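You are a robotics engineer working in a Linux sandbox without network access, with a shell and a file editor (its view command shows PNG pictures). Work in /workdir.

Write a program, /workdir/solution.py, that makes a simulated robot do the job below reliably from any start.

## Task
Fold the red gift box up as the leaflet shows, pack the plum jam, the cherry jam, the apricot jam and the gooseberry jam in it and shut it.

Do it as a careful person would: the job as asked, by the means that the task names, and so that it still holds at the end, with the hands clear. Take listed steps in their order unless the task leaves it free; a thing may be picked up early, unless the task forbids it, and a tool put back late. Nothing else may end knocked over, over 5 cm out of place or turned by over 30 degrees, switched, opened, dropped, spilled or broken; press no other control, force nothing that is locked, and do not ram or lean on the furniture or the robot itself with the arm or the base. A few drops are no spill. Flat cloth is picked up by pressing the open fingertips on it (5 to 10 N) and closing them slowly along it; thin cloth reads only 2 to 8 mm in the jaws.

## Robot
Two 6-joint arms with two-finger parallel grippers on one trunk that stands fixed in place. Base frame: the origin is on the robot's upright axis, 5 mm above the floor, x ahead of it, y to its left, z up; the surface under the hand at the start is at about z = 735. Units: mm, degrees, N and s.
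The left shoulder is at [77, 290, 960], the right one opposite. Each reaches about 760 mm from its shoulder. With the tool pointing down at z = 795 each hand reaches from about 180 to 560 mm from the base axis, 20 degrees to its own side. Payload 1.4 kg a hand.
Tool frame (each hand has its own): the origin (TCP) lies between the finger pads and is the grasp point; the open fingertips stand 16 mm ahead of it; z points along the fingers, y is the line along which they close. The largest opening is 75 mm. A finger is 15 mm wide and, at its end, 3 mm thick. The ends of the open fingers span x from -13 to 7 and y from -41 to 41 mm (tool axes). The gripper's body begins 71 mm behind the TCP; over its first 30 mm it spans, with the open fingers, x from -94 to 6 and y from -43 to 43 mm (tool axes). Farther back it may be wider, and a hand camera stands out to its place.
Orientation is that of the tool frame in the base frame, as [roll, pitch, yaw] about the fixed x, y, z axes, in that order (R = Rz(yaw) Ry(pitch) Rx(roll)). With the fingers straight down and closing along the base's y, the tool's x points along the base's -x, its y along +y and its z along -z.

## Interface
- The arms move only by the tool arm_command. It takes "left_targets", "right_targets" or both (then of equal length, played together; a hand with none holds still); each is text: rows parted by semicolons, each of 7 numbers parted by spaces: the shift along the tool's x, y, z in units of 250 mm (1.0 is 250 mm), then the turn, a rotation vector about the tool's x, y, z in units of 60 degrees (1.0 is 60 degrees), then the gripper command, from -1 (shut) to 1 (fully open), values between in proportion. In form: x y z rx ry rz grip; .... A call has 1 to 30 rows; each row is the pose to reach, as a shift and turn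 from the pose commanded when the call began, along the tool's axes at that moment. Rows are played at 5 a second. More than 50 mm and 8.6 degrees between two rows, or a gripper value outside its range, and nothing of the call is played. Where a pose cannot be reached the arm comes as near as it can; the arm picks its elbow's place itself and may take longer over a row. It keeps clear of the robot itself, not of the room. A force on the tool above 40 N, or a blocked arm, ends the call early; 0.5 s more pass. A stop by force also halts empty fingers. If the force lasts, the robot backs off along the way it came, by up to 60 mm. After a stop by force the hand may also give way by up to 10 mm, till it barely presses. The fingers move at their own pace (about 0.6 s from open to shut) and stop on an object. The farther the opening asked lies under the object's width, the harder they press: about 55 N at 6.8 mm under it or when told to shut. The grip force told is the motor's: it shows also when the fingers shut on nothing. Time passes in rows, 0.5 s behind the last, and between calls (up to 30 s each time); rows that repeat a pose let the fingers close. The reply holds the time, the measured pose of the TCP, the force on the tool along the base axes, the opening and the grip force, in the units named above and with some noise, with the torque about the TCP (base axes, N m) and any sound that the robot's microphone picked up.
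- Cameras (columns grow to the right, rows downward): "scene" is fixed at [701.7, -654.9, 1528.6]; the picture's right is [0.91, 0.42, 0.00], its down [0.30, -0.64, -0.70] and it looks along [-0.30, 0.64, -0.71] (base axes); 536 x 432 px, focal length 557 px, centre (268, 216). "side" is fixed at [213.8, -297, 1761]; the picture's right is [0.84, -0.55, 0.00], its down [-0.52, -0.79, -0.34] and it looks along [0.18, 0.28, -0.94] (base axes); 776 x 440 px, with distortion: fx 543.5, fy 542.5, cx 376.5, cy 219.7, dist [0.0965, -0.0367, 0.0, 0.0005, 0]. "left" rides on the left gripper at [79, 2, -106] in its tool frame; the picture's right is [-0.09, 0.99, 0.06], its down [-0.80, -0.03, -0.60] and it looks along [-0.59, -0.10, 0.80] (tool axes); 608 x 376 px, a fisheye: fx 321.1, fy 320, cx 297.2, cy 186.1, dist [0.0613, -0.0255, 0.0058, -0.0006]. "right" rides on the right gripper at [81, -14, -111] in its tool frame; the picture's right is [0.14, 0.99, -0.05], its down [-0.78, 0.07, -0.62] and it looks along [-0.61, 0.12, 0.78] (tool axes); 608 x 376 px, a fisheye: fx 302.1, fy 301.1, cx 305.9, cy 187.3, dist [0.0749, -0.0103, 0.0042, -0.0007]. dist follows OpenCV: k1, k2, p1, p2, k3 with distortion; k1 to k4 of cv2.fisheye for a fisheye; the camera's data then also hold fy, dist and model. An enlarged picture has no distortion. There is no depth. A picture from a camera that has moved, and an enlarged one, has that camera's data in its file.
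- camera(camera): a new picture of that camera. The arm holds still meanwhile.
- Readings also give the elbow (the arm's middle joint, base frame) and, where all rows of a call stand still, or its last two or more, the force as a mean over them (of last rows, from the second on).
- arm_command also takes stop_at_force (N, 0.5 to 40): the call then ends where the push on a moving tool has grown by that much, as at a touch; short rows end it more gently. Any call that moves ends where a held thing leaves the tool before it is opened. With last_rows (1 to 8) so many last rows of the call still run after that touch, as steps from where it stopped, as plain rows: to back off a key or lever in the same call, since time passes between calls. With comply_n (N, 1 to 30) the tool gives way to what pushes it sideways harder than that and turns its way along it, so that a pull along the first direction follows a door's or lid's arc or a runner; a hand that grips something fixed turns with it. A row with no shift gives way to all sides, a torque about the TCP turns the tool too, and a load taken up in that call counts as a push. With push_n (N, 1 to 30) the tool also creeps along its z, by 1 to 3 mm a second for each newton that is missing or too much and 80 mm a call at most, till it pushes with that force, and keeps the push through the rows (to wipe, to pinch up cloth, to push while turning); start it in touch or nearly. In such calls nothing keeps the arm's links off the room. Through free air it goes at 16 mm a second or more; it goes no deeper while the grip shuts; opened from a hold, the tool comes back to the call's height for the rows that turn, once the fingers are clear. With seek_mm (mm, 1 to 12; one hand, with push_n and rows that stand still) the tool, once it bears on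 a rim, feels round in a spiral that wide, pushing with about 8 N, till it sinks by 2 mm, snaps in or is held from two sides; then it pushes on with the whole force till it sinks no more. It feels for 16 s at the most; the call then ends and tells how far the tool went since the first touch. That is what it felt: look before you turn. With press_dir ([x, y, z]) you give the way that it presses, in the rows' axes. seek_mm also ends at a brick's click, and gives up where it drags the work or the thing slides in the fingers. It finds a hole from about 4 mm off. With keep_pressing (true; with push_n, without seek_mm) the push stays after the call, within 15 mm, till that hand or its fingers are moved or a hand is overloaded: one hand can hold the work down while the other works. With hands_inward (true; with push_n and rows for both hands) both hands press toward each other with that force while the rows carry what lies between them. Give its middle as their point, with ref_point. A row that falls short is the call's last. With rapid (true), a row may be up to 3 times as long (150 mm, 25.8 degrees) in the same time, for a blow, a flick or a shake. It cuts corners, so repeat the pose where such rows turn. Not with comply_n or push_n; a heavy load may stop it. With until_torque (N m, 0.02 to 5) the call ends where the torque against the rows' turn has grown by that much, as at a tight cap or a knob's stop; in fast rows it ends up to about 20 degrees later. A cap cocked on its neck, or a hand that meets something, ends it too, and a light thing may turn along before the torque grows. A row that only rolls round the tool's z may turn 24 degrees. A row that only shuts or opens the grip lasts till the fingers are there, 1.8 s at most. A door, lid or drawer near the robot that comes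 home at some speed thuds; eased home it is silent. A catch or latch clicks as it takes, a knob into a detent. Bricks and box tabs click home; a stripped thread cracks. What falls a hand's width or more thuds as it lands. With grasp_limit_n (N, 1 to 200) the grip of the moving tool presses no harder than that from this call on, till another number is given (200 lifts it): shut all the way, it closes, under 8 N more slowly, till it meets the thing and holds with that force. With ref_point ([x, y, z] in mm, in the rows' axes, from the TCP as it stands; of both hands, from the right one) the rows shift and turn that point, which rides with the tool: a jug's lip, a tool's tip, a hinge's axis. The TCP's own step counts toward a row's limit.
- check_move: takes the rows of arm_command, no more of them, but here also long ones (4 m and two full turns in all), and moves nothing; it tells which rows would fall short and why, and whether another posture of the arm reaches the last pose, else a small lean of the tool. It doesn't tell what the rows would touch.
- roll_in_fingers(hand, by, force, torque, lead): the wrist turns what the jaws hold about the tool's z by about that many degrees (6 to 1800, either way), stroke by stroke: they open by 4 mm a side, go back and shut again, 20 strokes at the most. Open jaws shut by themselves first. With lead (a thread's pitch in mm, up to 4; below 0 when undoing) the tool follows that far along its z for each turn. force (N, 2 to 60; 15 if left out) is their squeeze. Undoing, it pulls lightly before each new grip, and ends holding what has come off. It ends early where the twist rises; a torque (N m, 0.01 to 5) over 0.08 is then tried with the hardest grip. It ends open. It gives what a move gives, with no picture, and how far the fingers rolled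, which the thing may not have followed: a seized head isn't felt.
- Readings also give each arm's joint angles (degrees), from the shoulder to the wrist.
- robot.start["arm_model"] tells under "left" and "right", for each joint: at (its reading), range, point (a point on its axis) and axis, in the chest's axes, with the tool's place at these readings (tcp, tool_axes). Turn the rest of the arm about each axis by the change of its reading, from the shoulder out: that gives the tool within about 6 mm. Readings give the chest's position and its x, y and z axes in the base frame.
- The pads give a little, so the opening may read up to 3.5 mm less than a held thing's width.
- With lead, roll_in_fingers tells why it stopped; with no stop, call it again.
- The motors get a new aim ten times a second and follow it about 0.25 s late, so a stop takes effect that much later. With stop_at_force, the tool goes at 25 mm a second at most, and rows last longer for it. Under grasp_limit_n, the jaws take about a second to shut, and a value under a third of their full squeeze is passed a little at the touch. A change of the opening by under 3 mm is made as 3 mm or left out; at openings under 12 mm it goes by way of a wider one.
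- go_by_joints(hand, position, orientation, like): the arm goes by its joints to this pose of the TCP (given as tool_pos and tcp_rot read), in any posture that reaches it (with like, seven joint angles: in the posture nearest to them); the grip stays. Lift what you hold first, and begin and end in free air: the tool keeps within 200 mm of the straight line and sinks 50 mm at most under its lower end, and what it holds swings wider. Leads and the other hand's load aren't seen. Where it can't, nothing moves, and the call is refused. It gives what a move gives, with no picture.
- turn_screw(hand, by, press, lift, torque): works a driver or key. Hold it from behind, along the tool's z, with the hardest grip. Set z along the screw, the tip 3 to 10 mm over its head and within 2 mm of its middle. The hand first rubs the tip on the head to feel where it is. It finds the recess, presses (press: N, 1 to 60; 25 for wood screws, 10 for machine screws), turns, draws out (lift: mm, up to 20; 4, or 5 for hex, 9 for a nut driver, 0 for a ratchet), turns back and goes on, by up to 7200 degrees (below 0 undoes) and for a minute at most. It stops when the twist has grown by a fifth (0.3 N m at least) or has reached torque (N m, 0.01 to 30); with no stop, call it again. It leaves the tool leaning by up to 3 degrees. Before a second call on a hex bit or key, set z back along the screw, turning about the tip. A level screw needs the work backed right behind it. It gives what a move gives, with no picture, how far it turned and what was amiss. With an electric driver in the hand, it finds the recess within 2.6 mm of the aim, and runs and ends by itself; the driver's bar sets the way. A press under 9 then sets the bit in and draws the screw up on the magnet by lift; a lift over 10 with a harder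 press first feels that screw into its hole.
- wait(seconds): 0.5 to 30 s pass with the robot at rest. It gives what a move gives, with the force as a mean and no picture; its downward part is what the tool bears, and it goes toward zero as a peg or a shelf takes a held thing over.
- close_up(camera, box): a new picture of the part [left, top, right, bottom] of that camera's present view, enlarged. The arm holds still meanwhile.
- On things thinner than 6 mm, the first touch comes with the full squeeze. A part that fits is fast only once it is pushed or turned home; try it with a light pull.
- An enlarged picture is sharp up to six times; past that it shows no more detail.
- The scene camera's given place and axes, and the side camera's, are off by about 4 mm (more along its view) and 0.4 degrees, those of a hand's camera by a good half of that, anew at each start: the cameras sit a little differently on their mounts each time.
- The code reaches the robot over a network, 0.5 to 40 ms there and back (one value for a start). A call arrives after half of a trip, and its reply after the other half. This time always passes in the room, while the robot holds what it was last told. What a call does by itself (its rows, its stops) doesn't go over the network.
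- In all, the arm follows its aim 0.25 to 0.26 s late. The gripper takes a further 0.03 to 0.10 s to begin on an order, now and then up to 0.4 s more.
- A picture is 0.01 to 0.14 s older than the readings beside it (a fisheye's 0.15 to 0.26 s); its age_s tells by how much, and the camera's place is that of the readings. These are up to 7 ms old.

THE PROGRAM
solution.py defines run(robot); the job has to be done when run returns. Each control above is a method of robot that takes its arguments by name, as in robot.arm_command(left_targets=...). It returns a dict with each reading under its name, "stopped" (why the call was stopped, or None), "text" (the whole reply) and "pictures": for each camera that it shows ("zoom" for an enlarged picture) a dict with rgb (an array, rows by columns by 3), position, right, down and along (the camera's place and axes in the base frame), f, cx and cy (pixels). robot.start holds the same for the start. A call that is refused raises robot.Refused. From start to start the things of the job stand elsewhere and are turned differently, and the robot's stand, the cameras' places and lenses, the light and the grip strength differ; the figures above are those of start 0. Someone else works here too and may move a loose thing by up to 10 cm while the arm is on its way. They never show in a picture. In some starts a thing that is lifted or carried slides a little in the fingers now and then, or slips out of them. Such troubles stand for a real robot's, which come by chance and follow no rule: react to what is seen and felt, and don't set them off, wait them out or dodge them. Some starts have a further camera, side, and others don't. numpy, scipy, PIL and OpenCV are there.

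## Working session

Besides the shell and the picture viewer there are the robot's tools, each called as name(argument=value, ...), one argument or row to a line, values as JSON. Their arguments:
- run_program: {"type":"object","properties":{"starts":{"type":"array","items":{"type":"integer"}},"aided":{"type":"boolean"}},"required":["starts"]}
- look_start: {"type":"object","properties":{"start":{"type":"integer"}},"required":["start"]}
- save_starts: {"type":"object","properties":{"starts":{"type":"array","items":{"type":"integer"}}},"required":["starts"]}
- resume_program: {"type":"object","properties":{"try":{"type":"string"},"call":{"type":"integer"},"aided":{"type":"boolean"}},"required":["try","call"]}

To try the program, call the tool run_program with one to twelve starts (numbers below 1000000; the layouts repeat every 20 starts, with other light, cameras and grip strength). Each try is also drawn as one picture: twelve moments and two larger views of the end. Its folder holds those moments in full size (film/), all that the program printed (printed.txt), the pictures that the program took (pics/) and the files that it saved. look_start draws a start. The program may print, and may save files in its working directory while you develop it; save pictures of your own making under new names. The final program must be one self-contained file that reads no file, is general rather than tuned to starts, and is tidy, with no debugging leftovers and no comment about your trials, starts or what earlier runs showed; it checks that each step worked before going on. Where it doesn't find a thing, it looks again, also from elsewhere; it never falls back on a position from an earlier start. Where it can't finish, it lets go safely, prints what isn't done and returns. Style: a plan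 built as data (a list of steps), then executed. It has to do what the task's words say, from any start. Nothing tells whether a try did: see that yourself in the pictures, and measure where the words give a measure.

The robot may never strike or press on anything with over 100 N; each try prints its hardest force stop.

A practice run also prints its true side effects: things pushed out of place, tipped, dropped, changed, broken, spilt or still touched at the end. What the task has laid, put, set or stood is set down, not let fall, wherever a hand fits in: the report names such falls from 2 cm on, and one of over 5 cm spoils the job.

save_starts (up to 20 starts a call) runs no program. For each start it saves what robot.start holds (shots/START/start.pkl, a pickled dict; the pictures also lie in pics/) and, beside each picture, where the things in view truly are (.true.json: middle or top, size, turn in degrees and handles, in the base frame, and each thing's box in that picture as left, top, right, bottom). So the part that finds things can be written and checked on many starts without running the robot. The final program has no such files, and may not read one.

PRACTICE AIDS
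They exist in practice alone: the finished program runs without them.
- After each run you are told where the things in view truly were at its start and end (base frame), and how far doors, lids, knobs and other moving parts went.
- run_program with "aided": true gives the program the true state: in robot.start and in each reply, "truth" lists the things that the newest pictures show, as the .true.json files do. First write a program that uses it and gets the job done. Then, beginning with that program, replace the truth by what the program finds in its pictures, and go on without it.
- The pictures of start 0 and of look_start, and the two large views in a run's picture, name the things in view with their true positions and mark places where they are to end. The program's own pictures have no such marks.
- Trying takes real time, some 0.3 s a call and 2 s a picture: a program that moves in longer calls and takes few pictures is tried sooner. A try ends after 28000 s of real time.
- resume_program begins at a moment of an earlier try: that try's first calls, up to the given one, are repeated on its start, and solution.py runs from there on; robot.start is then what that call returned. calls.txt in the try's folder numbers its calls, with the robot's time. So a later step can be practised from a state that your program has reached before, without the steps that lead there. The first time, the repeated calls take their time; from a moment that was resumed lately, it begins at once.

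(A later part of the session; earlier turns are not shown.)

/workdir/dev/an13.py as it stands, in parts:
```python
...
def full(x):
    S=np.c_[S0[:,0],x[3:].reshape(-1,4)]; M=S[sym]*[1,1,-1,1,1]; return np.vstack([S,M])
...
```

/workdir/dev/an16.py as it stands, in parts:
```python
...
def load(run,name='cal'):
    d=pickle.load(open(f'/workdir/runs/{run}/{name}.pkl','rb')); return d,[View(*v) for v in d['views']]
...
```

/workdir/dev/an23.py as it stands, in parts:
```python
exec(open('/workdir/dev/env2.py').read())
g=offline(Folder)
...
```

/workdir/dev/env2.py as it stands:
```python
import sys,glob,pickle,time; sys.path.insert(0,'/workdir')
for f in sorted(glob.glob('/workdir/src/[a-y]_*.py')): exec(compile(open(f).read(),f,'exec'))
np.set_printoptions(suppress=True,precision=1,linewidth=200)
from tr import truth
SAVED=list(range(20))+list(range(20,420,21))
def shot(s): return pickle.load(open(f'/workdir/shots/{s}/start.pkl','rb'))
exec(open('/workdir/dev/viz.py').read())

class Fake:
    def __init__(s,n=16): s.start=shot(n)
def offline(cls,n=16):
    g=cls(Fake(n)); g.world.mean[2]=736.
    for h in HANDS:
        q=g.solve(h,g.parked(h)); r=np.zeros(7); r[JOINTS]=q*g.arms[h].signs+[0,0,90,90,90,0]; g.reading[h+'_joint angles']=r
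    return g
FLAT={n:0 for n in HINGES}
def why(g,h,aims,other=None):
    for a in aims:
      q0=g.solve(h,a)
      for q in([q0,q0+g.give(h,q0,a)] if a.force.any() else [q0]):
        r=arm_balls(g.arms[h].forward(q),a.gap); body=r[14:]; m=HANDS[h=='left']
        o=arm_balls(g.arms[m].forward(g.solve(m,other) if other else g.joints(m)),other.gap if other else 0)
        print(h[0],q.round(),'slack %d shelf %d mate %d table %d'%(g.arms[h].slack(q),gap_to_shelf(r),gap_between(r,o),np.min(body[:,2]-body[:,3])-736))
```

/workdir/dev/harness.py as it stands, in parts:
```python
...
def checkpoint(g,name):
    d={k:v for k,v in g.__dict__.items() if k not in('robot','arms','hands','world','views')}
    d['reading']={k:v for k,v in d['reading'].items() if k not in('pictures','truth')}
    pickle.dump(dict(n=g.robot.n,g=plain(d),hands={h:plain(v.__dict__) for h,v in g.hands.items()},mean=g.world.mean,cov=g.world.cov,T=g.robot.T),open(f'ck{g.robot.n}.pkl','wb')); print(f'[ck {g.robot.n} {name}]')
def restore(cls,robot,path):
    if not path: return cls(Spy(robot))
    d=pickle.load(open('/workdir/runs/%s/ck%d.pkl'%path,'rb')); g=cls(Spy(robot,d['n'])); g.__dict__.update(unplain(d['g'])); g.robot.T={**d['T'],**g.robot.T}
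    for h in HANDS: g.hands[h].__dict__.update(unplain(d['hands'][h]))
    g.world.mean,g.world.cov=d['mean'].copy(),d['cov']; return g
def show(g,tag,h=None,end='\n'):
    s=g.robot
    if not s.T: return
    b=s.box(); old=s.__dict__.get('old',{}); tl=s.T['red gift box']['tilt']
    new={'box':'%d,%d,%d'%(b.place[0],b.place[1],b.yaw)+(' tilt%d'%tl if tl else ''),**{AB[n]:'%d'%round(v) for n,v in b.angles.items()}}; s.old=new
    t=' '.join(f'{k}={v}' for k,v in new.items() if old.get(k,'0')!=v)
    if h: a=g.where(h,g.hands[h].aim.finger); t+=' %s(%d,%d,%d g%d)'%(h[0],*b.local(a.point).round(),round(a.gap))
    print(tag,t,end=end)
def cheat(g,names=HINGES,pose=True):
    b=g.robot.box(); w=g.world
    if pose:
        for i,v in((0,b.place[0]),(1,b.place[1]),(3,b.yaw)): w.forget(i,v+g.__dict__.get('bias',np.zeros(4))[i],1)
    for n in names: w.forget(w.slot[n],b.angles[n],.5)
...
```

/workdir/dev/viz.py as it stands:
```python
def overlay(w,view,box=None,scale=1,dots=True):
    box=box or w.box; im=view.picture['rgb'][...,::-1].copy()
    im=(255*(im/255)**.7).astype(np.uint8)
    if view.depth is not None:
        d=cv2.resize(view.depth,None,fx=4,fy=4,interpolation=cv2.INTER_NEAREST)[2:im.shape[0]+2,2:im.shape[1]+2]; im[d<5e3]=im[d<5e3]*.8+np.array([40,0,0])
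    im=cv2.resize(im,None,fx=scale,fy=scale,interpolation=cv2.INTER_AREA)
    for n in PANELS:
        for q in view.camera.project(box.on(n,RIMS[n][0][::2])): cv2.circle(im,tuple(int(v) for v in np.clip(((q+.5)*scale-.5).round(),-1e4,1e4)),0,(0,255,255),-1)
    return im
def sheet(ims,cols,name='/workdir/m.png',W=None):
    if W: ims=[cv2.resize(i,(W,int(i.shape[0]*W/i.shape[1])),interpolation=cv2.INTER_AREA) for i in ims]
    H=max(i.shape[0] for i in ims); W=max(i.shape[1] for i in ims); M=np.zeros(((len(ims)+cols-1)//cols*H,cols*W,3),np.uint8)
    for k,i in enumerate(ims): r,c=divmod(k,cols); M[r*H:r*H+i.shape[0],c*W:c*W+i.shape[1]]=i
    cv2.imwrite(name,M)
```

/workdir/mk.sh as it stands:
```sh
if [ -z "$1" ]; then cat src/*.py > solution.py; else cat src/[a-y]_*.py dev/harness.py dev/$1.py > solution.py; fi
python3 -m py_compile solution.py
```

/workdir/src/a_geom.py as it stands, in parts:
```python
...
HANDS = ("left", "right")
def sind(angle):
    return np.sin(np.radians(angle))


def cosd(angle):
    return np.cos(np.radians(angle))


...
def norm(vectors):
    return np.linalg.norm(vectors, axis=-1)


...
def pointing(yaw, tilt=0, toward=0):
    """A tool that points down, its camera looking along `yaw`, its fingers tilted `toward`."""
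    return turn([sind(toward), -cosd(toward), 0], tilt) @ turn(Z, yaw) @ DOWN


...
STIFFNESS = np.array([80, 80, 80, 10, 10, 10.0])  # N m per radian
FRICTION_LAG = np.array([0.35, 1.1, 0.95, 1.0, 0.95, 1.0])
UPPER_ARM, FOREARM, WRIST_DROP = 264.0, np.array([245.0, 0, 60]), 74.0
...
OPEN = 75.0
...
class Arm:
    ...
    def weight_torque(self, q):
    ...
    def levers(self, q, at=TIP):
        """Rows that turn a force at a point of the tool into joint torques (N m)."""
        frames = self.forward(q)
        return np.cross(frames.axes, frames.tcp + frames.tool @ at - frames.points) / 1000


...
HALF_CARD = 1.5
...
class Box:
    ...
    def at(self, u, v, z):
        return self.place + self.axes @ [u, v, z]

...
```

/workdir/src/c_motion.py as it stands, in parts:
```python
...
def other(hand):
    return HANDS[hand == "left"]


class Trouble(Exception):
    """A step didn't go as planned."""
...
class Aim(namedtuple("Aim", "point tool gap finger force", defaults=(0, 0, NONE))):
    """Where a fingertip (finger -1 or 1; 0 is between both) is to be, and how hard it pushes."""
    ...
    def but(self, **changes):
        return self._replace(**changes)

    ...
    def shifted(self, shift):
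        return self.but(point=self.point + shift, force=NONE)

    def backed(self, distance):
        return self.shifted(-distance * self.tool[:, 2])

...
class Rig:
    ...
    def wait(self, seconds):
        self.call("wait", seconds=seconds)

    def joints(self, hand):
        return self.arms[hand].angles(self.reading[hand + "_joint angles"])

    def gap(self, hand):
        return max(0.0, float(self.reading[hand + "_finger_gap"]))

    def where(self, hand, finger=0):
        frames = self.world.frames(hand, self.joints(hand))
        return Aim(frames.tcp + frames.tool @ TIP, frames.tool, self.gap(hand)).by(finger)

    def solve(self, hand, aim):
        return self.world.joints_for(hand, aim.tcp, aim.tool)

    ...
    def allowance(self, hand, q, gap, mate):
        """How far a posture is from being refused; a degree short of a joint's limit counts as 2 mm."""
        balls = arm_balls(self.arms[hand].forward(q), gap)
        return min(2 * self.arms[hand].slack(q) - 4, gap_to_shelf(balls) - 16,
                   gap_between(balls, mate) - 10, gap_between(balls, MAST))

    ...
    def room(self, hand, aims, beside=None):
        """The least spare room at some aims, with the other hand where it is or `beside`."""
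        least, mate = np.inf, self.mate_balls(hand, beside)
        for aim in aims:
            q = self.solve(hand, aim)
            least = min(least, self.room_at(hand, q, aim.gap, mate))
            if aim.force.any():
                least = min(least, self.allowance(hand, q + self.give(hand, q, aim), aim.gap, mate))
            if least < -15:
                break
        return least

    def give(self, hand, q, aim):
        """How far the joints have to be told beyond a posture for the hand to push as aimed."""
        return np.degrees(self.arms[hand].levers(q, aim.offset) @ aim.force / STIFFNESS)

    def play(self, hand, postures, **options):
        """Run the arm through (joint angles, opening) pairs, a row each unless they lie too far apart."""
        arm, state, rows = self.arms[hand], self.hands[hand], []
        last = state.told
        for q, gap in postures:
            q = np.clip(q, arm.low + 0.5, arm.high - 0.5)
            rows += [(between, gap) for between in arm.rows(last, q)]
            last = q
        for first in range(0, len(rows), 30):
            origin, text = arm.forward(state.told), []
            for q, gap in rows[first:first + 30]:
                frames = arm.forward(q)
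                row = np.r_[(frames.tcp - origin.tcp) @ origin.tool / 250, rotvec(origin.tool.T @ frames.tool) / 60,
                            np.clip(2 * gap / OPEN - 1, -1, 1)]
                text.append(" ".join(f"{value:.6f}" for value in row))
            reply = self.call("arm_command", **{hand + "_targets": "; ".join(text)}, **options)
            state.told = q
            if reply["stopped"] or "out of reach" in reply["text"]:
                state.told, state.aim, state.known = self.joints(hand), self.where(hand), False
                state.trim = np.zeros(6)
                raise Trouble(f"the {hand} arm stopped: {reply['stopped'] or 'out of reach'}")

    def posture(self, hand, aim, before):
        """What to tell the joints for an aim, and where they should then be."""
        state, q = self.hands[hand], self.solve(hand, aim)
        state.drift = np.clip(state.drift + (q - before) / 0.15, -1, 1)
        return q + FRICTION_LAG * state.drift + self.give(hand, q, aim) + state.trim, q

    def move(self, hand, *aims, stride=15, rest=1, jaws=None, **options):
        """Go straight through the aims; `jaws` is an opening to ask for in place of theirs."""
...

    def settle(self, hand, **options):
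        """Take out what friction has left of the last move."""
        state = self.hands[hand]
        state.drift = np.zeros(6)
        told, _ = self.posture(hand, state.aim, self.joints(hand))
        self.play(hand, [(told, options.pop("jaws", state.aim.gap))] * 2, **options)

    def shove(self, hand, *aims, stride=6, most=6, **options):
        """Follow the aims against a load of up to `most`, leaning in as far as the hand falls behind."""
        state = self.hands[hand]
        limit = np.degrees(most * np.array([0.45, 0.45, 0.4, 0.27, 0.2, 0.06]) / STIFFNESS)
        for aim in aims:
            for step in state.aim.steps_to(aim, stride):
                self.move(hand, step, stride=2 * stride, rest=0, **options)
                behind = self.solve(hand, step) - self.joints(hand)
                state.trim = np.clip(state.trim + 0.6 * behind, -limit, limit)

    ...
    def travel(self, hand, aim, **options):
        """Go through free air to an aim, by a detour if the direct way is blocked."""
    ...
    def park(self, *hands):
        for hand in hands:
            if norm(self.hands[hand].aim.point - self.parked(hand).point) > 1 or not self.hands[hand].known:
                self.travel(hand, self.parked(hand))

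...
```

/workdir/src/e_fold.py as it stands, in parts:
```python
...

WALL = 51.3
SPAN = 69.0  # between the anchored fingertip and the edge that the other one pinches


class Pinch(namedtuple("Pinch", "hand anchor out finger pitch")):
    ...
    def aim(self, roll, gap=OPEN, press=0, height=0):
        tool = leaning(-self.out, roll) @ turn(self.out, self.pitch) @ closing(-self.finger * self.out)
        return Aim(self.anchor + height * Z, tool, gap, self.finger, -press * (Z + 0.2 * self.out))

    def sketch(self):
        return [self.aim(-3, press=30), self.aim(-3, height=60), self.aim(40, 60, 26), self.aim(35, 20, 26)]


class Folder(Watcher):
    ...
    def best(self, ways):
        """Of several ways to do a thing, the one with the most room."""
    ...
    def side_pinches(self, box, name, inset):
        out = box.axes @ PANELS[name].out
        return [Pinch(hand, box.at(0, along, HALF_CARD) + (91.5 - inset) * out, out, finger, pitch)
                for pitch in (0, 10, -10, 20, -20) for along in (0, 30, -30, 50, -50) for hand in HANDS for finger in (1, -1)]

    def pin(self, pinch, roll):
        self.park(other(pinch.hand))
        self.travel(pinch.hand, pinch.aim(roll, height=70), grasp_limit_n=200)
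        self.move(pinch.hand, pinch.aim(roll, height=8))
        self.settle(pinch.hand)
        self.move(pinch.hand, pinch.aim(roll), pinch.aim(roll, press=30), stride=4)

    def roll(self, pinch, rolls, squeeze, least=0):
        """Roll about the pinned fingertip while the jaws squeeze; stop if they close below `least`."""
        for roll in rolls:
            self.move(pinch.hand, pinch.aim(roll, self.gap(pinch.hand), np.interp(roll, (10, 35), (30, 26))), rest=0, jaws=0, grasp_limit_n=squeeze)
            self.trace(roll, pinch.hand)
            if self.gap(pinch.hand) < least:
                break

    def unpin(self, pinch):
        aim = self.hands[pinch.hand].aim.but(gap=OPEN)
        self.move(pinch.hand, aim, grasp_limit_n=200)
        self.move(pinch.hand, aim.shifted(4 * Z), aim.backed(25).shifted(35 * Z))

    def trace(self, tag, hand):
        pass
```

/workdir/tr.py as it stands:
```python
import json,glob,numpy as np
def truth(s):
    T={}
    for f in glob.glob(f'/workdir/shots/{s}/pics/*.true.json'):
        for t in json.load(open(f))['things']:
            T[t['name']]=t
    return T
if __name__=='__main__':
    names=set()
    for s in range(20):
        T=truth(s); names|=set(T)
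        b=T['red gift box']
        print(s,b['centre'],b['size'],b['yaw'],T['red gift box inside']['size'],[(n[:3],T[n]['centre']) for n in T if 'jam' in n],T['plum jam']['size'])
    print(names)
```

```bash
cd /workdir && cat > dev/x2.py <<'E'
class J(Folder):
    def trace(s,tag,h):
        show(s,'%s:'%(round(tag) if not isinstance(tag,str) else tag),h,end=' ')
        print(np.round(s.reading[h+'_wrist_force']).astype(int),s.hands[h].drift[1:4].round().astype(int),(s.joints(h)-s.solve(h,s.hands[h].aim))[:5],s.reading[h+'_finger_force'])
def run(robot):
    g=restore(J,robot,('028_start16',46)); w=g.world; name='right side'
    cheat(g); th=w[name]; inset=SPAN-WALL*cosd(th)-1.5*sind(th)
    p=g.best(g.side_pinches(w.box,name,inset)); h=p.hand
    g.travel(h,p.aim(-3,height=70)); g.move(h,p.aim(-3,height=8)); g.trace('dn',h); g.settle(h); g.trace('set',h)
    g.move(h,p.aim(-3),stride=4); g.trace('0',h)
    for F in(5,10,15,20,25):
        g.move(h,p.aim(-3,press=F)); g.trace('F%d'%F,h)
    FRICTION_LAG[:]=0
    for r in(-3,-3,0,4,8,12,16,20,25,30,35,40):
        g.move(h,p.aim(r,g.gap(h),28),rest=0,jaws=0,grasp_limit_n=8); g.trace(r,h)
E
sh mk.sh x2
```

```text
(no output)
```

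resume_program(
  try="028_start16",
  call=46,
  aided=true,
)

```text
start 16: the program ran to its end; ended at 95 s after 21 calls; force stops 0; side effects: jam box is still touched; picture: runs/031_start16/film.png
truly, at the start (base frame, mm): red gift box middle [386.0, -31.0, 736.0], turned 179.0 degrees; plum jam middle [597.0, -182.0, 763.0], turned 37.0 degrees; red gift box inside top [386.0, -33.0, 738.0], turned 179.0 degrees; cherry jam middle [645.0, -10.0, 763.0], turned -122.0 degrees; apricot jam middle [617.0, -100.0, 763.0], turned 0.0 degrees; gooseberry jam middle [566.0, -290.0, 763.0], turned -155.0 degrees; red gift box right front ear middle [272.0, 74.0, 736.0], turned to -0.0 degrees (shut 90.0, open 0.0); red gift box lid middle [381.0, -230.0, 736.0], turned to 0.0 degrees (shut 90.0, open 0.0); red gift box right side middle [269.0, -28.0, 736.0], turned to 0.0 degrees (shut 90.0, open 0.0); red gift box back wall middle [384.0, -133.0, 736.0], turned to -0.0 degrees (shut 90.0, open 0.0); red gift box left lid wing middle [488.0, -236.0, 736.0], turned to 0.0 degrees (shut 90.0, open 0.0); red gift box lid flap middle [379.0, -323.0, 736.0], turned to 0.0 degrees (shut 90.0, open 0.0); red gift box right lid wing middle [275.0, -231.0, 736.0], turned to 0.0 degrees (shut 90.0, open 0.0); red gift box front wall middle [389.0, 71.0, 736.0], turned to -0.0 degrees (shut 90.0, open 0.0); red gift box wall top middle [390.0, 100.0, 736.0], turned to -0.0 degrees (shut 90.0, open 0.0); red gift box left back ear middle [501.0, -136.0, 736.0], turned to 0.0 degrees (shut 90.0, open 0.0)
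truly, at the end (base frame, mm): red gift box middle [387.0, -31.0, 736.0], turned 179.0 degrees; plum jam middle [597.0, -182.0, 763.0], turned 37.0 degrees; red gift box inside top [387.0, -32.0, 738.0], turned 179.0 degrees; cherry jam middle [645.0, -10.0, 763.0], turned -122.0 degrees; apricot jam middle [617.0, -100.0, 763.0], turned 0.0 degrees; gooseberry jam middle [566.0, -290.0, 763.0], turned -155.0 degrees; red gift box right side middle [270.0, -28.0, 742.0], turned to 12.5 degrees (shut 90.0, open 0.0); red gift box right front ear middle [273.0, 74.0, 742.0], turned to 0.0 degrees (shut 90.0, open 0.0); red gift box right back ear middle [268.0, -130.0, 742.0], turned to 0.0 degrees (shut 90.0, open 0.0); red gift box front wall middle [389.0, 71.0, 736.0], turned to 0.2 degrees (shut 90.0, open 0.0); red gift box back wall middle [385.0, -133.0, 736.0], turned to 0.0 degrees (shut 90.0, open 0.0); red gift box wall top middle [390.0, 100.0, 737.0], turned to -0.0 degrees (shut 90.0, open 0.0); red gift box inner wall middle [390.0, 129.0, 737.0], turned to -0.0 degrees (shut 90.0, open 0.0); red gift box left side middle [504.0, -33.0, 736.0], turned to 0.0 degrees (shut 90.0, open 0.0); red gift box right lid wing middle [276.0, -231.0, 736.0], turned to 0.0 degrees (shut 90.0, open 0.0); red gift box lid middle [382.0, -230.0, 736.0], turned to -0.0 degrees (shut 90.0, open 0.0)
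truly, parts that move: red gift box right front ear turns from 90 (shut) to 0 (open) degrees: -0 at the start, -0 to -0 on the way, 0 at the end; red gift box lid turns from 90 (shut) to 0 (open) degrees: 0 at the start, 0 to 0 on the way, -0 at the end; red gift box right side turns from 90 (shut) to 0 (open) degrees: 0 at the start, 0 to 37.8 on the way, 12.5 at the end; red gift box back wall turns from 90 (shut) to 0 (open) degrees: -0 at the start, -0 to -0 on the way, 0 at the end; red gift box left lid wing turns from 90 (shut) to 0 (open) degrees: 0 at the start, 0 to 0 on the way, 0 at the end; red gift box lid flap turns from 90 (shut) to 0 (open) degrees: 0 at the start, 0 to 0 on the way, 0 at the end; red gift box right lid wing turns from 90 (shut) to 0 (open) degrees: 0 at the start, 0 to 0 on the way, 0 at the end; red gift box front wall turns from 90 (shut) to 0 (open) degrees: -0 at the start, -0 to 0.2 on the way, 0.2 at the end
dn: box=386,-31,-1 r(-77,4,8 g75) [-1  0  2] [ 1  1 -1] [-0.7  0.2  0.5 -0.4 -0.4] 0.0
set:  r(-73,3,12 g75) [ 0  0 -2] [-1 -1  1] [ 0.2 -0.  -0.5  0.8  0.2] 0.0
0:  r(-74,5,2 g75) [1 1 8] [ 1  1 -1] [ 0.1 -0.2 -0.  -0.2  0.4] 0.1
F5:  r(-74,4,1 g75) [-1  1  7] [ 1  1 -1] [ 0.4 -0.1 -0.  -0.2  1. ] 0.0
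F10:  r(-75,4,0 g75) [ 1  1 13] [ 1  1 -1] [ 0.5  0.   0.1 -0.3  1.4] 0.0
F15:  r(-76,4,-1 g75) [ 1  1 18] [ 1  1 -1] [ 0.6  0.1  0.1 -0.4  1.7] 0.1
F20:  r(-76,4,-1 g75) [ 0  3 23] [ 1  1 -1] [ 0.6  0.1  0.2 -0.5  1.8] 0.0
F25:  r(-76,4,-2 g75) [-3  0 27] [ 1  1 -1] [ 0.6  0.2  0.2 -0.6  1.9] 0.0
-3: box=384,-31,-1 r(-76,4,-2 g69) [-2  0 25] [ 1  1 -1] [ 0.6  0.3 -0.  -0.4  1.6] 5.3
-3:  r(-76,3,-2 g68) [-4  0 25] [ 1 -1  0] [ 0.3  0.4  0.  -0.2  1.4] 6.1
0: RS=1 r(-75,3,-2 g68) [-8  1 26] [ 1 -1  1] [-0.7  0.4  0.5 -1.  -0.8] 7.0
4: box=385,-31,-1 RS=6 r(-75,3,-2 g68) [-8  2 25] [ 1 -1  1] [-0.7  0.1  1.1 -1.6 -1.1] 5.7
8: RS=11 r(-74,3,-1 g67) [-8  1 26] [ 1 -1  1] [-0.9  0.2  0.8 -1.5 -1.7] 3.6
12: RS=17 r(-74,2,-1 g67) [-8  2 27] [ 1 -1  1] [-0.6  0.1  0.9 -1.4 -1.4] 3.7
16: RS=22 r(-73,3,-1 g66) [-8  1 27] [ 1 -1  1] [-0.8  0.1  0.8 -1.5 -1.9] 3.9
20: RS=28 r(-72,2,-2 g66) [-9 -1 26] [ 1 -1  1] [-0.6  0.1  0.8 -1.4 -1.7] 4.8
25: box=387,-31,-1 RS=32 r(-76,3,-1 g60) [-6  1 25] [ 1 -1  1] [-0.6  0.2  0.5 -1.3 -1.6] 11.5
30: RS=38 r(-75,3,-2 g60) [-9  0 26] [ 1 -1  1] [-1.  -0.3  1.1 -1.8 -2. ] 6.0
35: RS=12 r(-75,3,-2 g30) [-8 -2 25] [ 1 -1  1] [-0.2 -0.   1.2 -4.  -3. ] 0.0
40:  r(-75,4,-3 g6) [-10  -3  26] [ 1 -1  1] [-0.4 -0.2  1.3 -3.8 -2.8] 0.1
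```

```bash
cd /workdir && python3 - <<'E'
p='/workdir/src/c_motion.py'; s=open(p).read()
s=s.replace('''        return q + FRICTION_LAG * state.drift + self''','''        lag = FRICTION_LAG * np.interp(norm(aim.force), (5, 20), (1, 0.3))
        return q + lag * state.drift + self''')
old=s[s.index("    def settle("):s.index("    def shove(")]
s=s.replace(old,'''    def settle(self, hand, jaws=None):
        """Ease out what friction and swing have left of the last move."""
        state = self.hands[hand]
        for _ in range(2):
            now, goal = self.joints(hand), self.solve(hand, state.aim)
            if norm(self.where(hand).tcp - state.aim.tcp) < 1.2:
                break
            off = abs(goal - now) > 0.15
            state.drift = np.where(off, np.sign(goal - now), state.drift / 2)
            lag = FRICTION_LAG * state.drift
            ramp = np.linspace(now + 0.6 * lag, np.where(off, goal + 0.9 * lag, now + lag), 4)
            self.play(hand, [(q, state.aim.gap if jaws is None else jaws) for q in ramp])

''')
open(p,'w').write(s)
E
cat > dev/x3.py <<'E'
def run(robot):
    g=restore(Folder,robot,('028_start16',46)); w=g.world; b=w.box; rng=np.random.default_rng(0); L=[]
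    play=g.play
    def rec(h,p,**k):
        q0=g.joints(h); play(h,p,**k); L.append((h,q0,g.joints(h),g.hands[h].told,g.solve(h,g.hands[h].aim),len(p))); print('%.1f'%norm(g.where(h).tcp-g.hands[h].aim.tcp),end=' ')
    g.play=rec
    for h in HANDS:
        n=0
        while n<9:
            a=Aim(b.at(rng.uniform(-130,130),rng.uniform(-200,150),60),pointing(rng.uniform(-90,90),rng.uniform(0,35),rng.uniform(-180,180)))
            if g.room(h,[a,a.shifted(50*Z)])<8: continue
            n+=1; g.travel(h,a.shifted(50*Z)); g.move(h,a.shifted(10*Z)); g.move(h,a,stride=3,rest=0); g.settle(h); print('|',end=' ')
        g.park(h); print()
    pickle.dump(L,open('L.pkl','wb'))
E
sh mk.sh x3
```

```text
(no output)
```

resume_program(
  try="028_start16",
  call=46,
)

```text
start 16: the program ran to its end; ended at 217 s after 84 calls; force stops 0; side effects: none; picture: runs/032_start16/film.png
truly, at the start (base frame, mm): red gift box middle [386.0, -31.0, 736.0], turned 179.0 degrees; plum jam middle [597.0, -182.0, 763.0], turned 37.0 degrees; red gift box inside top [386.0, -33.0, 738.0], turned 179.0 degrees; cherry jam middle [645.0, -10.0, 763.0], turned -122.0 degrees; apricot jam middle [617.0, -100.0, 763.0], turned 0.0 degrees; gooseberry jam middle [566.0, -290.0, 763.0], turned -155.0 degrees; red gift box right front ear middle [272.0, 74.0, 736.0], turned to -0.0 degrees (shut 90.0, open 0.0); red gift box lid middle [381.0, -230.0, 736.0], turned to 0.0 degrees (shut 90.0, open 0.0); red gift box right side middle [269.0, -28.0, 736.0], turned to 0.0 degrees (shut 90.0, open 0.0); red gift box back wall middle [384.0, -133.0, 736.0], turned to -0.0 degrees (shut 90.0, open 0.0); red gift box left lid wing middle [488.0, -236.0, 736.0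], turned to 0.0 degrees (shut 90.0, open 0.0); red gift box lid flap middle [379.0, -323.0, 736.0], turned to 0.0 degrees (shut 90.0, open 0.0); red gift box right lid wing middle [275.0, -231.0, 736.0], turned to 0.0 degrees (shut 90.0, open 0.0); red gift box front wall middle [389.0, 71.0, 736.0], turned to -0.0 degrees (shut 90.0, open 0.0); red gift box wall top middle [390.0, 100.0, 736.0], turned to -0.0 degrees (shut 90.0, open 0.0); red gift box left back ear middle [501.0, -136.0, 736.0], turned to 0.0 degrees (shut 90.0, open 0.0)
truly, at the end (base frame, mm): red gift box middle [386.0, -31.0, 736.0], turned 179.0 degrees; plum jam middle [597.0, -182.0, 763.0], turned 37.0 degrees; red gift box inside top [386.0, -33.0, 738.0], turned 179.0 degrees; cherry jam middle [645.0, -10.0, 763.0], turned -122.0 degrees; apricot jam middle [617.0, -100.0, 763.0], turned 0.0 degrees; gooseberry jam middle [566.0, -290.0, 763.0], turned -155.0 degrees; red gift box lid flap middle [379.0, -323.0, 736.0], turned to 0.0 degrees (shut 90.0, open 0.0); red gift box right lid wing middle [275.0, -231.0, 736.0], turned to 0.0 degrees (shut 90.0, open 0.0); red gift box lid middle [381.0, -230.0, 736.0], turned to 0.0 degrees (shut 90.0, open 0.0); red gift box left lid wing middle [488.0, -236.0, 736.0], turned to 0.0 degrees (shut 90.0, open 0.0); red gift box right back ear middle [267.0, -130.0, 736.0], turned to 0.0 degrees (shut 90.0, open 0.0); red gift box back wall middle [384.0, -133.0, 736.0], turned to -0.0 degrees (shut 90.0, open 0.0); red gift box inner wall middle [390.0, 128.0, 736.0], turned to -0.0 degrees (shut 90.0, open 0.0); red gift box wall top middle [390.0, 100.0, 736.0], turned to -0.0 degrees (shut 90.0, open 0.0); red gift box right front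 ear middle [272.0, 74.0, 736.0], turned to -0.0 degrees (shut 90.0, open 0.0); red gift box left back ear middle [501.0, -136.0, 736.0], turned to 0.0 degrees (shut 90.0, open 0.0)
truly, parts that move: red gift box right front ear turns from 90 (shut) to 0 (open) degrees: -0 at the start, -0 to -0 on the way, -0 at the end; red gift box lid turns from 90 (shut) to 0 (open) degrees: 0 at the start, 0 to 0 on the way, 0 at the end; red gift box right side turns from 90 (shut) to 0 (open) degrees: 0 at the start, 0 to 0 on the way, 0 at the end; red gift box back wall turns from 90 (shut) to 0 (open) degrees: -0 at the start, -0 to -0 on the way, -0 at the end; red gift box left lid wing turns from 90 (shut) to 0 (open) degrees: 0 at the start, 0 to 0 on the way, 0 at the end; red gift box lid flap turns from 90 (shut) to 0 (open) degrees: 0 at the start, 0 to 0 on the way, 0 at the end; red gift box right lid wing turns from 90 (shut) to 0 (open) degrees: 0 at the start, 0 to 0 on the way, 0 at the end; red gift box front wall turns from 90 (shut) to 0 (open) degrees: -0 at the start, -0 to -0 on the way, -0 at the end
4.1 4.0 3.4 2.7 1.8 | 3.2 3.1 3.1 1.4 1.0 | 2.4 3.7 2.8 0.6 | 2.8 2.7 4.1 2.5 2.6 | 2.7 1.2 2.7 2.4 3.5 | 7.4 4.6 4.5 1.5 1.8 | 4.6 2.6 1.9 2.6 0.8 | 4.6 1.6 1.5 0.7 | 2.2 4.8 4.0 1.2 | 4.2 
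5.7 4.4 4.3 3.1 2.9 | 5.6 4.8 4.7 2.5 3.7 | 2.4 2.1 1.7 1.2 1.7 | 1.1 3.6 3.1 2.5 5.4 | 3.2 2.3 3.4 0.8 | 5.5 3.2 0.5 | 6.4 2.9 1.7 2.3 1.4 | 1.5 4.4 3.9 0.7 | 1.2 2.0 1.9 1.2 | 4.5
```

```bash
cd /workdir && cat > dev/an24.py <<'E'
exec(open('/workdir/dev/env2.py').read())
import matplotlib; matplotlib.use('Agg'); import matplotlib.pyplot as P
L=pickle.load(open('runs/%s/L.pkl'%sys.argv[1],'rb')); g=offline(Rig); f,A=P.subplots(2,6,figsize=(15,5))
for h,q0,q,told,goal,n in L:
    tq=g.arms[h].weight_torque(q)
    for j in range(6):
        A[0,j].plot(np.arcsinh((q-q0)[j]*3),(told-q)[j],'.' if n!=4 else 'x',c='r' if h=='left' else 'b')
        if abs(q-q0)[j]>.25: A[1,j].plot(tq[j],(told-q)[j]*np.sign(q-q0)[j],'.' if n!=4 else 'x',c='r' if h=='left' else 'b')
for a in A.ravel(): a.grid()
P.tight_layout(); P.savefig('m.png',dpi=90)
E
python3 dev/an24.py 032_start16
```

```text
Traceback (most recent call last):
  File "/workdir/dev/an24.py", line 2, in <module>
    import matplotlib; matplotlib.use('Agg'); import matplotlib.pyplot as P
    ^^^^^^^^^^^^^^^^^
ModuleNotFoundError: No module named 'matplotlib'
```

View /workdir/m.png

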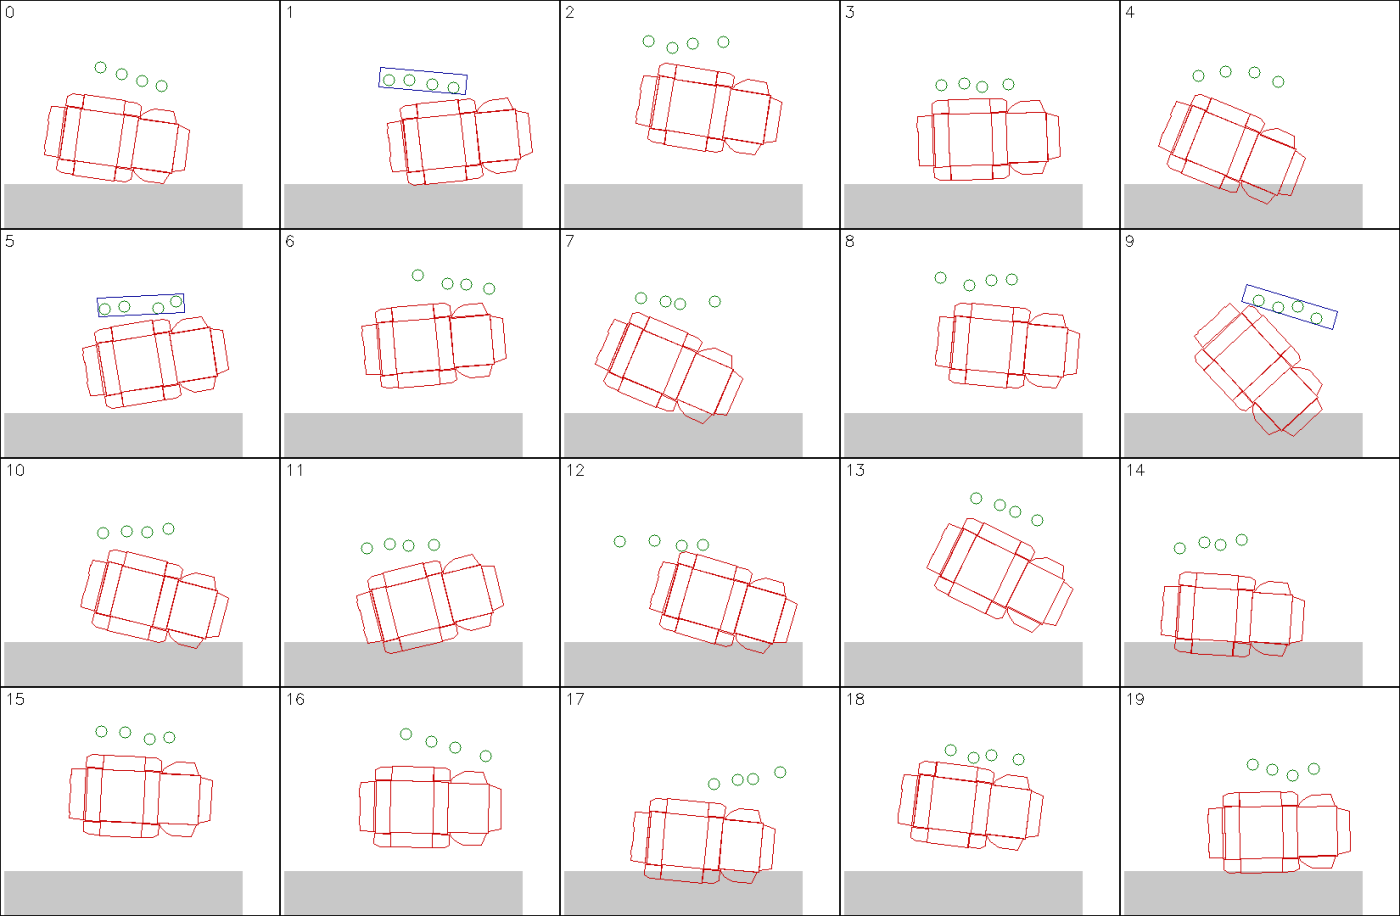

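```bash
cd /workdir && cat >> dev/viz.py <<'E'
def scatter(pts,title='',W=230,H=190,yl=None):
    im=np.full((H,W,3),255,np.uint8); a=np.array([p[:2] for p in pts],float); lo,hi=a.min(0),a.max(0)+1e-6
    if yl: lo[1],hi[1]=yl
    P=lambda x,y:(int(8+(x-lo[0])/(hi[0]-lo[0])*(W-16)),int(H-8-(y-lo[1])/(hi[1]-lo[1])*(H-26)))
    if yl:
        for y in np.arange(np.ceil(lo[1]*2)/2,hi[1]+.01,.5): cv2.line(im,P(lo[0],y),P(hi[0],y),(0,0,0) if y==0 else (210,210,210))
    for p in pts: cv2.circle(im,P(*p[:2]),2,p[2] if len(p)>2 else (0,0,200),-1)
    cv2.putText(im,'%s x%.1f..%.1f y%.1f..%.1f'%(title,lo[0],hi[0],lo[1],hi[1]),(2,11),0,.36,(0,0,0)); cv2.rectangle(im,(0,0),(W-1,H-1),(0,0,0)); return im
E
cat > dev/an24.py <<'E'
exec(open('/workdir/dev/env2.py').read())
L=pickle.load(open('runs/%s/L.pkl'%sys.argv[1],'rb')); g=offline(Rig); A=[[] for k in range(12)]
for h,q0,q,told,goal,n in L:
    tq=g.arms[h].weight_torque(q); c={(1,1):(0,0,255),(1,0):(150,150,255),(0,1):(255,0,0),(0,0):(255,190,120)}[h=='left',n==4]
    for j in range(6):
        A[j].append((np.arcsinh((q-q0)[j]*3),(told-q)[j],c))
        if abs(q-q0)[j]>.25: A[6+j].append((tq[j] if j else q[j],(told-q)[j]*np.sign(q-q0)[j],c))
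sheet([scatter(a,'j%d'%(k%6+1),yl=(-1.6,1.6) if k<6 else (0,1.6)) for k,a in enumerate(A)],6)
E
python3 dev/an24.py 032_start16
```

```text
(no output)
```

View /workdir/m.png

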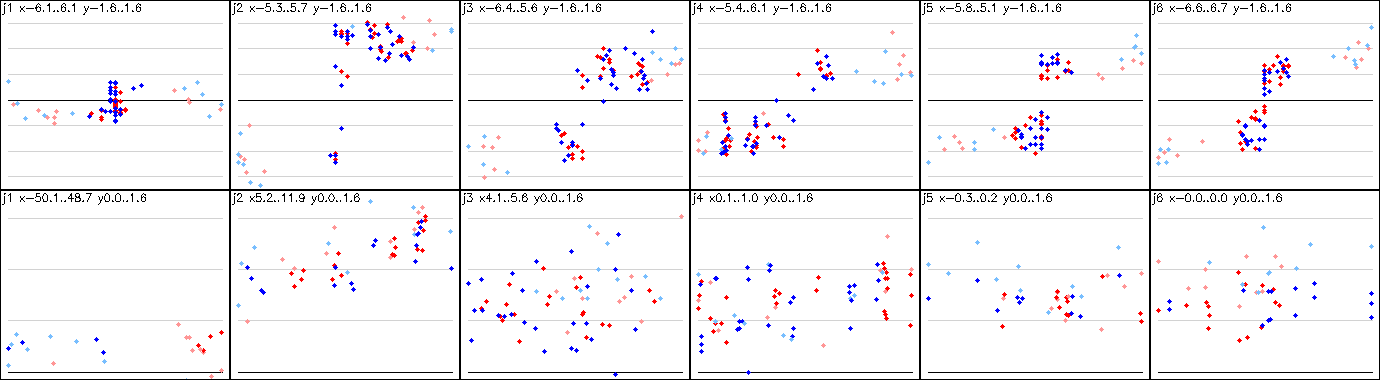

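```bash
cd /workdir && python3 - <<'E'
p='/workdir/src/a_geom.py'; s=open(p).read()
s=s.replace("FRICTION_LAG = np.array([0.35, 1.1, 0.95, 1.0, 0.95, 1.0])","""FRICTION_LAG = np.array([0.27, 0.28, 0.28, 0.62, 0.72, 0.72])
LOAD_LAG = np.array([0.095, 0.095, 0.095, 0.25, 0.25, 0.25])  # per N m on the motor""")
open(p,'w').write(s)
p='/workdir/src/c_motion.py'; s=open(p).read()
s=s.replace('''        lag = FRICTION_LAG * np.interp(norm(aim.force), (5, 20), (1, 0.3))
        return q + lag * state.drift + self''','''        return q + self.lag(hand, q, aim) * state.drift + self''')
s=s.replace('''    def play(''','''    def lag(self, hand, q, aim):
        arm = self.arms[hand]
        return FRICTION_LAG + LOAD_LAG * abs(arm.levers(q, aim.offset) @ aim.force - arm.weight_torque(q))

    def play(''')
old=s[s.index("    def settle("):s.index("    def shove(")]
s=s.replace(old,'''    def settle(self, hand, ways=np.eye(3), within=1.8, jaws=None):
        """Ease out what friction and swing have left of the last move, along the ways that matter."""
        state = self.hands[hand]
        for _ in range(4):
            now, goal = self.joints(hand), self.solve(hand, state.aim)
            if norm(np.atleast_2d(ways) @ (self.where(hand).tcp - state.aim.tcp)) < within:
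                break
            off = abs(goal - now) > 0.4 * FRICTION_LAG
            state.drift = np.where(off, np.sign(goal - now), state.drift / 2)
            lag = self.lag(hand, goal, state.aim) * state.drift
            ramp = np.linspace(now + 0.8 * lag, np.where(off, goal + 1.15 * lag, now + lag), 3)
            self.play(hand, [(q, state.aim.gap if jaws is None else jaws) for q in ramp])

''')
open(p,'w').write(s)
p='/workdir/src/e_fold.py'; s=open(p).read()
s=s[:s.index("    def pin(")]+'''    def pin(self, pinch, roll):
        self.park(other(pinch.hand))
        self.travel(pinch.hand, pinch.aim(roll, height=75), grasp_limit_n=200)
        self.move(pinch.hand, pinch.aim(roll, height=7), rest=0)
        self.settle(pinch.hand, pinch.out)
        self.move(pinch.hand, pinch.aim(roll), pinch.aim(roll, press=PIN), stride=4, rest=0)

    def roll(self, pinch, rolls, squeeze, least=0):
        """Roll about the pinned fingertip while the jaws squeeze; stop if they close below `least`."""
        for roll in rolls:
            if self.gap(pinch.hand) < least:
                break
            self.move(pinch.hand, pinch.aim(roll, self.gap(pinch.hand), PIN), rest=0, jaws=0, grasp_limit_n=squeeze)
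            self.trace(roll, pinch.hand)

    def unpin(self, pinch):
        aim = self.hands[pinch.hand].aim.but(gap=OPEN)
        self.move(pinch.hand, aim, rest=0, grasp_limit_n=200)
        self.move(pinch.hand, aim.shifted(3 * Z), aim.backed(25).shifted(55 * Z), rest=0)

    def raise_side(self, name):
        """Work a side up in strokes, then crease it far over, so that it springs back to upright."""
        for _ in range(9):
            self.look(name)
            angle = self.world[name]
            if angle > 81:
                return
            inset = min(SPAN - WALL * cosd(angle) - HALF_CARD * sind(angle), 40)
            pinch = self.best(self.side_pinches(self.world.box, name, inset))
            self.pin(pinch, -3)
            if angle < 24:
                self.roll(pinch, (-3, -3), 10)
                self.roll(pinch, (0, 4, 8, 12, 16, 20, 25, 30, 35) if angle < 7 else range(5, 45, 7), 9, 42)
            else:
                self.crease_side(pinch, inset, angle)
            self.unpin(pinch)
        raise Trouble(f"the {name} doesn't stay up")

    def crease_side(self, pinch, inset, start):
        last = min(range(20, 45), key=lambda roll: abs(WALL * sind(CREASE - 90 - roll) - inset * cosd(roll) + HALF_CARD))
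        aims = []
        for angle in np.linspace(start, 140, 12):
            roll = np.interp(angle, (60, 120), (-3, last))
            gap = (inset * cosd(roll) + WALL * cosd(angle - roll) + HALF_CARD if angle - roll < 90
                   else (HALF_CARD + inset * sind(angle)) / sind(angle - roll))
            aims.append(pinch.aim(roll, gap, PIN))
        for aim in aims:
            self.move(pinch.hand, aim, stride=4, rest=0, grasp_limit_n=14)
            self.trace(aim.gap, pinch.hand)
        self.roll(pinch, (last, last), 12)
        self.wait(15)

'''
s=s.replace("press=30)","press=PIN)").replace("60, 26)","60, PIN)").replace("20, 26)","20, PIN)").replace("WALL = 51.3\n","WALL = 51.3\nPIN = 30.0\nCREASE = 150.0\n")
open(p,'w').write(s)
E
cat >> dev/harness.py <<'E'
class J(globals().get('Job') or globals().get('Packer') or Folder):
    def trace(s,tag,h=None): show(s,'%s:'%(round(tag) if not isinstance(tag,str) else tag),h,end='|')
    def look(s,*a,**k): cheat(s); show(s,'\nlook')
E
cat > dev/x2.py <<'E'
def run(robot):
    g=restore(J,robot,('028_start16',46)); w=g.world
    for name in('right side','left side'): g.raise_side(name); checkpoint(g,name)
E
sh mk.sh x2
```

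```text
(no output)
```

resume_program(
  try="028_start16",
  call=46,
  aided=true,
)

```text
start 16: the program crashed; ended at 118 s after 29 calls; force stops 1, the hardest at 40 N; side effects: jam box right side is still touched; picture: runs/033_start16/film.png
truly, at the start (base frame, mm): red gift box middle [386.0, -31.0, 736.0], turned 179.0 degrees; plum jam middle [597.0, -182.0, 763.0], turned 37.0 degrees; red gift box inside top [386.0, -33.0, 738.0], turned 179.0 degrees; cherry jam middle [645.0, -10.0, 763.0], turned -122.0 degrees; apricot jam middle [617.0, -100.0, 763.0], turned 0.0 degrees; gooseberry jam middle [566.0, -290.0, 763.0], turned -155.0 degrees; red gift box right front ear middle [272.0, 74.0, 736.0], turned to -0.0 degrees (shut 90.0, open 0.0); red gift box lid middle [381.0, -230.0, 736.0], turned to 0.0 degrees (shut 90.0, open 0.0); red gift box right side middle [269.0, -28.0, 736.0], turned to 0.0 degrees (shut 90.0, open 0.0); red gift box back wall middle [384.0, -133.0, 736.0], turned to -0.0 degrees (shut 90.0, open 0.0); red gift box left lid wing middle [488.0, -236.0, 736.0], turned to 0.0 degrees (shut 90.0, open 0.0); red gift box lid flap middle [379.0, -323.0, 736.0], turned to 0.0 degrees (shut 90.0, open 0.0); red gift box right lid wing middle [275.0, -231.0, 736.0], turned to 0.0 degrees (shut 90.0, open 0.0); red gift box front wall middle [389.0, 71.0, 736.0], turned to -0.0 degrees (shut 90.0, open 0.0); red gift box wall top middle [390.0, 100.0, 736.0], turned to -0.0 degrees (shut 90.0, open 0.0); red gift box left back ear middle [501.0, -136.0, 736.0], turned to 0.0 degrees (shut 90.0, open 0.0)
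truly, at the end (base frame, mm): red gift box middle [396.0, -32.0, 736.0], turned 179.0 degrees; plum jam middle [597.0, -182.0, 763.0], turned 37.0 degrees; red gift box inside top [396.0, -34.0, 738.0], turned 179.0 degrees; cherry jam middle [645.0, -10.0, 763.0], turned -122.0 degrees; apricot jam middle [617.0, -100.0, 763.0], turned 0.0 degrees; gooseberry jam middle [566.0, -290.0, 763.0], turned -155.0 degrees; red gift box right side middle [294.0, -29.0, 760.0], turned to 67.9 degrees (shut 90.0, open 0.0); red gift box right back ear middle [292.0, -131.0, 760.0], turned to 0.0 degrees (shut 90.0, open 0.0); red gift box back wall middle [393.0, -134.0, 736.0], turned to 0.0 degrees (shut 90.0, open 0.0); red gift box right front ear middle [297.0, 73.0, 760.0], turned to 0.0 degrees (shut 90.0, open 0.0); red gift box front wall middle [398.0, 70.0, 736.0], turned to 0.1 degrees (shut 90.0, open 0.0); red gift box right lid wing middle [284.0, -232.0, 736.0], turned to 0.0 degrees (shut 90.0, open 0.0); red gift box wall top middle [399.0, 99.0, 737.0], turned to -0.0 degrees (shut 90.0, open 0.0); red gift box lid middle [391.0, -231.0, 736.0], turned to -0.0 degrees (shut 90.0, open 0.0); red gift box inner wall middle [399.0, 128.0, 737.0], turned to -0.0 degrees (shut 90.0, open 0.0); red gift box left side middle [513.0, -35.0, 736.0], turned to 0.0 degrees (shut 90.0, open 0.0)
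truly, parts that move: red gift box right front ear turns from 90 (shut) to 0 (open) degrees: -0 at the start, -0 to -0 on the way, 0 at the end; red gift box lid turns from 90 (shut) to 0 (open) degrees: 0 at the start, 0 to 0 on the way, -0 at the end; red gift box right side turns from 90 (shut) to 0 (open) degrees: 0 at the start, 0 to 67.9 on the way, 67.9 at the end; red gift box back wall turns from 90 (shut) to 0 (open) degrees: -0 at the start, -0 to -0 on the way, 0 at the end; red gift box left lid wing turns from 90 (shut) to 0 (open) degrees: 0 at the start, 0 to 0 on the way, 0 at the end; red gift box lid flap turns from 90 (shut) to 0 (open) degrees: 0 at the start, 0 to 0 on the way, 0 at the end; red gift box right lid wing turns from 90 (shut) to 0 (open) degrees: 0 at the start, 0 to 0 on the way, 0 at the end; red gift box front wall turns from 90 (shut) to 0 (open) degrees: -0 at the start, -0 to 0.1 on the way, 0.1 at the end

look box=386,-31,-1
-3: box=384,-31,-1 r(-77,3,-3 g68)|-3:  r(-76,5,-2 g68)|0: RS=2 r(-76,4,-2 g68)|4: RS=8 r(-75,4,-2 g68)|8: RS=13 r(-74,4,-2 g68)|12: RS=18 r(-73,4,-2 g67)|16: RS=24 r(-72,4,-2 g66)|20: RS=30 r(-71,4,-1 g66)|25: RS=36 r(-71,3,-2 g64)|30: RS=43 r(-70,4,-2 g63)|35: box=385,-31,-1 RS=49 r(-70,4,-2 g62)|
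look RS=21
-3: box=382,-31,-1 r(-74,-28,-3 g68)|-3:  r(-72,-27,-2 g68)|5: box=383,-31,-1 RS=31 r(-74,-27,-2 g64)|12: box=384,-31,-1 RS=42 r(-74,-27,-2 g60)|19: box=385,-31,-1 RS=50 r(-75,-28,-2 g56)|26: box=387,-31,-1 RS=59 r(-77,-27,-2 g52)|33: box=389,-31,-1 RS=65 r(-79,-28,-3 g49)|Traceback (most recent call last):
  File "<frozen runpy>", line 203, in _run_module_as_main
  File "<frozen runpy>", line 88, in _run_code
  File "solution.py", line 1069, in run
    for name in('right side','left side'): g.raise_side(name); checkpoint(g,name)
                                           ~~~~~~~~~~~~^^^^^^
  File "solution.py", line 988, in raise_side
    self.roll(pinch, (0, 4, 8, 12, 16, 20, 25, 30, 35) if angle < 7 else range(5, 45, 7), 9, 42)
    ~~~~~~~~~^^^^^^^^^^^^^^^^^^^^^^^^^^^^^^^^^^^^^^^^^^^^^^^^^^^^^^^^^^^^^^^^^^^^^^^^^^^^^^^^^^^
  File "solution.py", line 968, in roll
    self.move(pinch.hand, pinch.aim(roll, self.gap(pinch.hand), PIN), rest=0, jaws=0, grasp_limit_n=squeeze)
    ~~~~~~~~~^^^^^^^^^^^^^^^^^^^^^^^^^^^^^^^^^^^^^^^^^^^^^^^^^^^^^^^^^^^^^^^^^^^^^^^^^^^^^^^^^^^^^^^^^^^^^^^
  File "solution.py", line 766, in move
    self.play(hand, rows + rows[-1:] * rest, **options)
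    ~~~~~~~~~^^^^^^^^^^^^^^^^^^^^^^^^^^^^^^^^^^^^^^^^^^
  File "solution.py", line 749, in play
    raise Trouble(f"the {hand} arm stopped: {reply['stopped'] or 'out of reach'}")
<run_path>.Trouble: the right arm stopped: stopped in row 2 (right hand): the force on the tool passed its limit at 40 N (the readings are from after the stop); the commanded pose is now the measured one
```

```bash
cd /workdir && python3 - <<'E'
p='/workdir/src/e_fold.py'; s=open(p).read()
s=s.replace("PIN = 30.0","PIN = 26.0").replace("(0, 4, 8, 12, 16, 20, 25, 30, 35) if angle < 7 else range(5, 45, 7)","(0, 4, 8, 12, 16, 20, 25, 30, 35)").replace("self.aim(40, 60, PIN)","self.aim(35, 60, PIN)")
open(p,'w').write(s)
p='/workdir/src/c_motion.py'; s=open(p).read()
s=s.replace("least = min(least, self.allowance(hand, q + self.give(hand, q, aim), aim.gap, mate))","least = min(least, q[2] + 48, self.allowance(hand, q + self.give(hand, q, aim), aim.gap, mate))")
open(p,'w').write(s)
E
sh mk.sh x2
```

```text
(no output)
```

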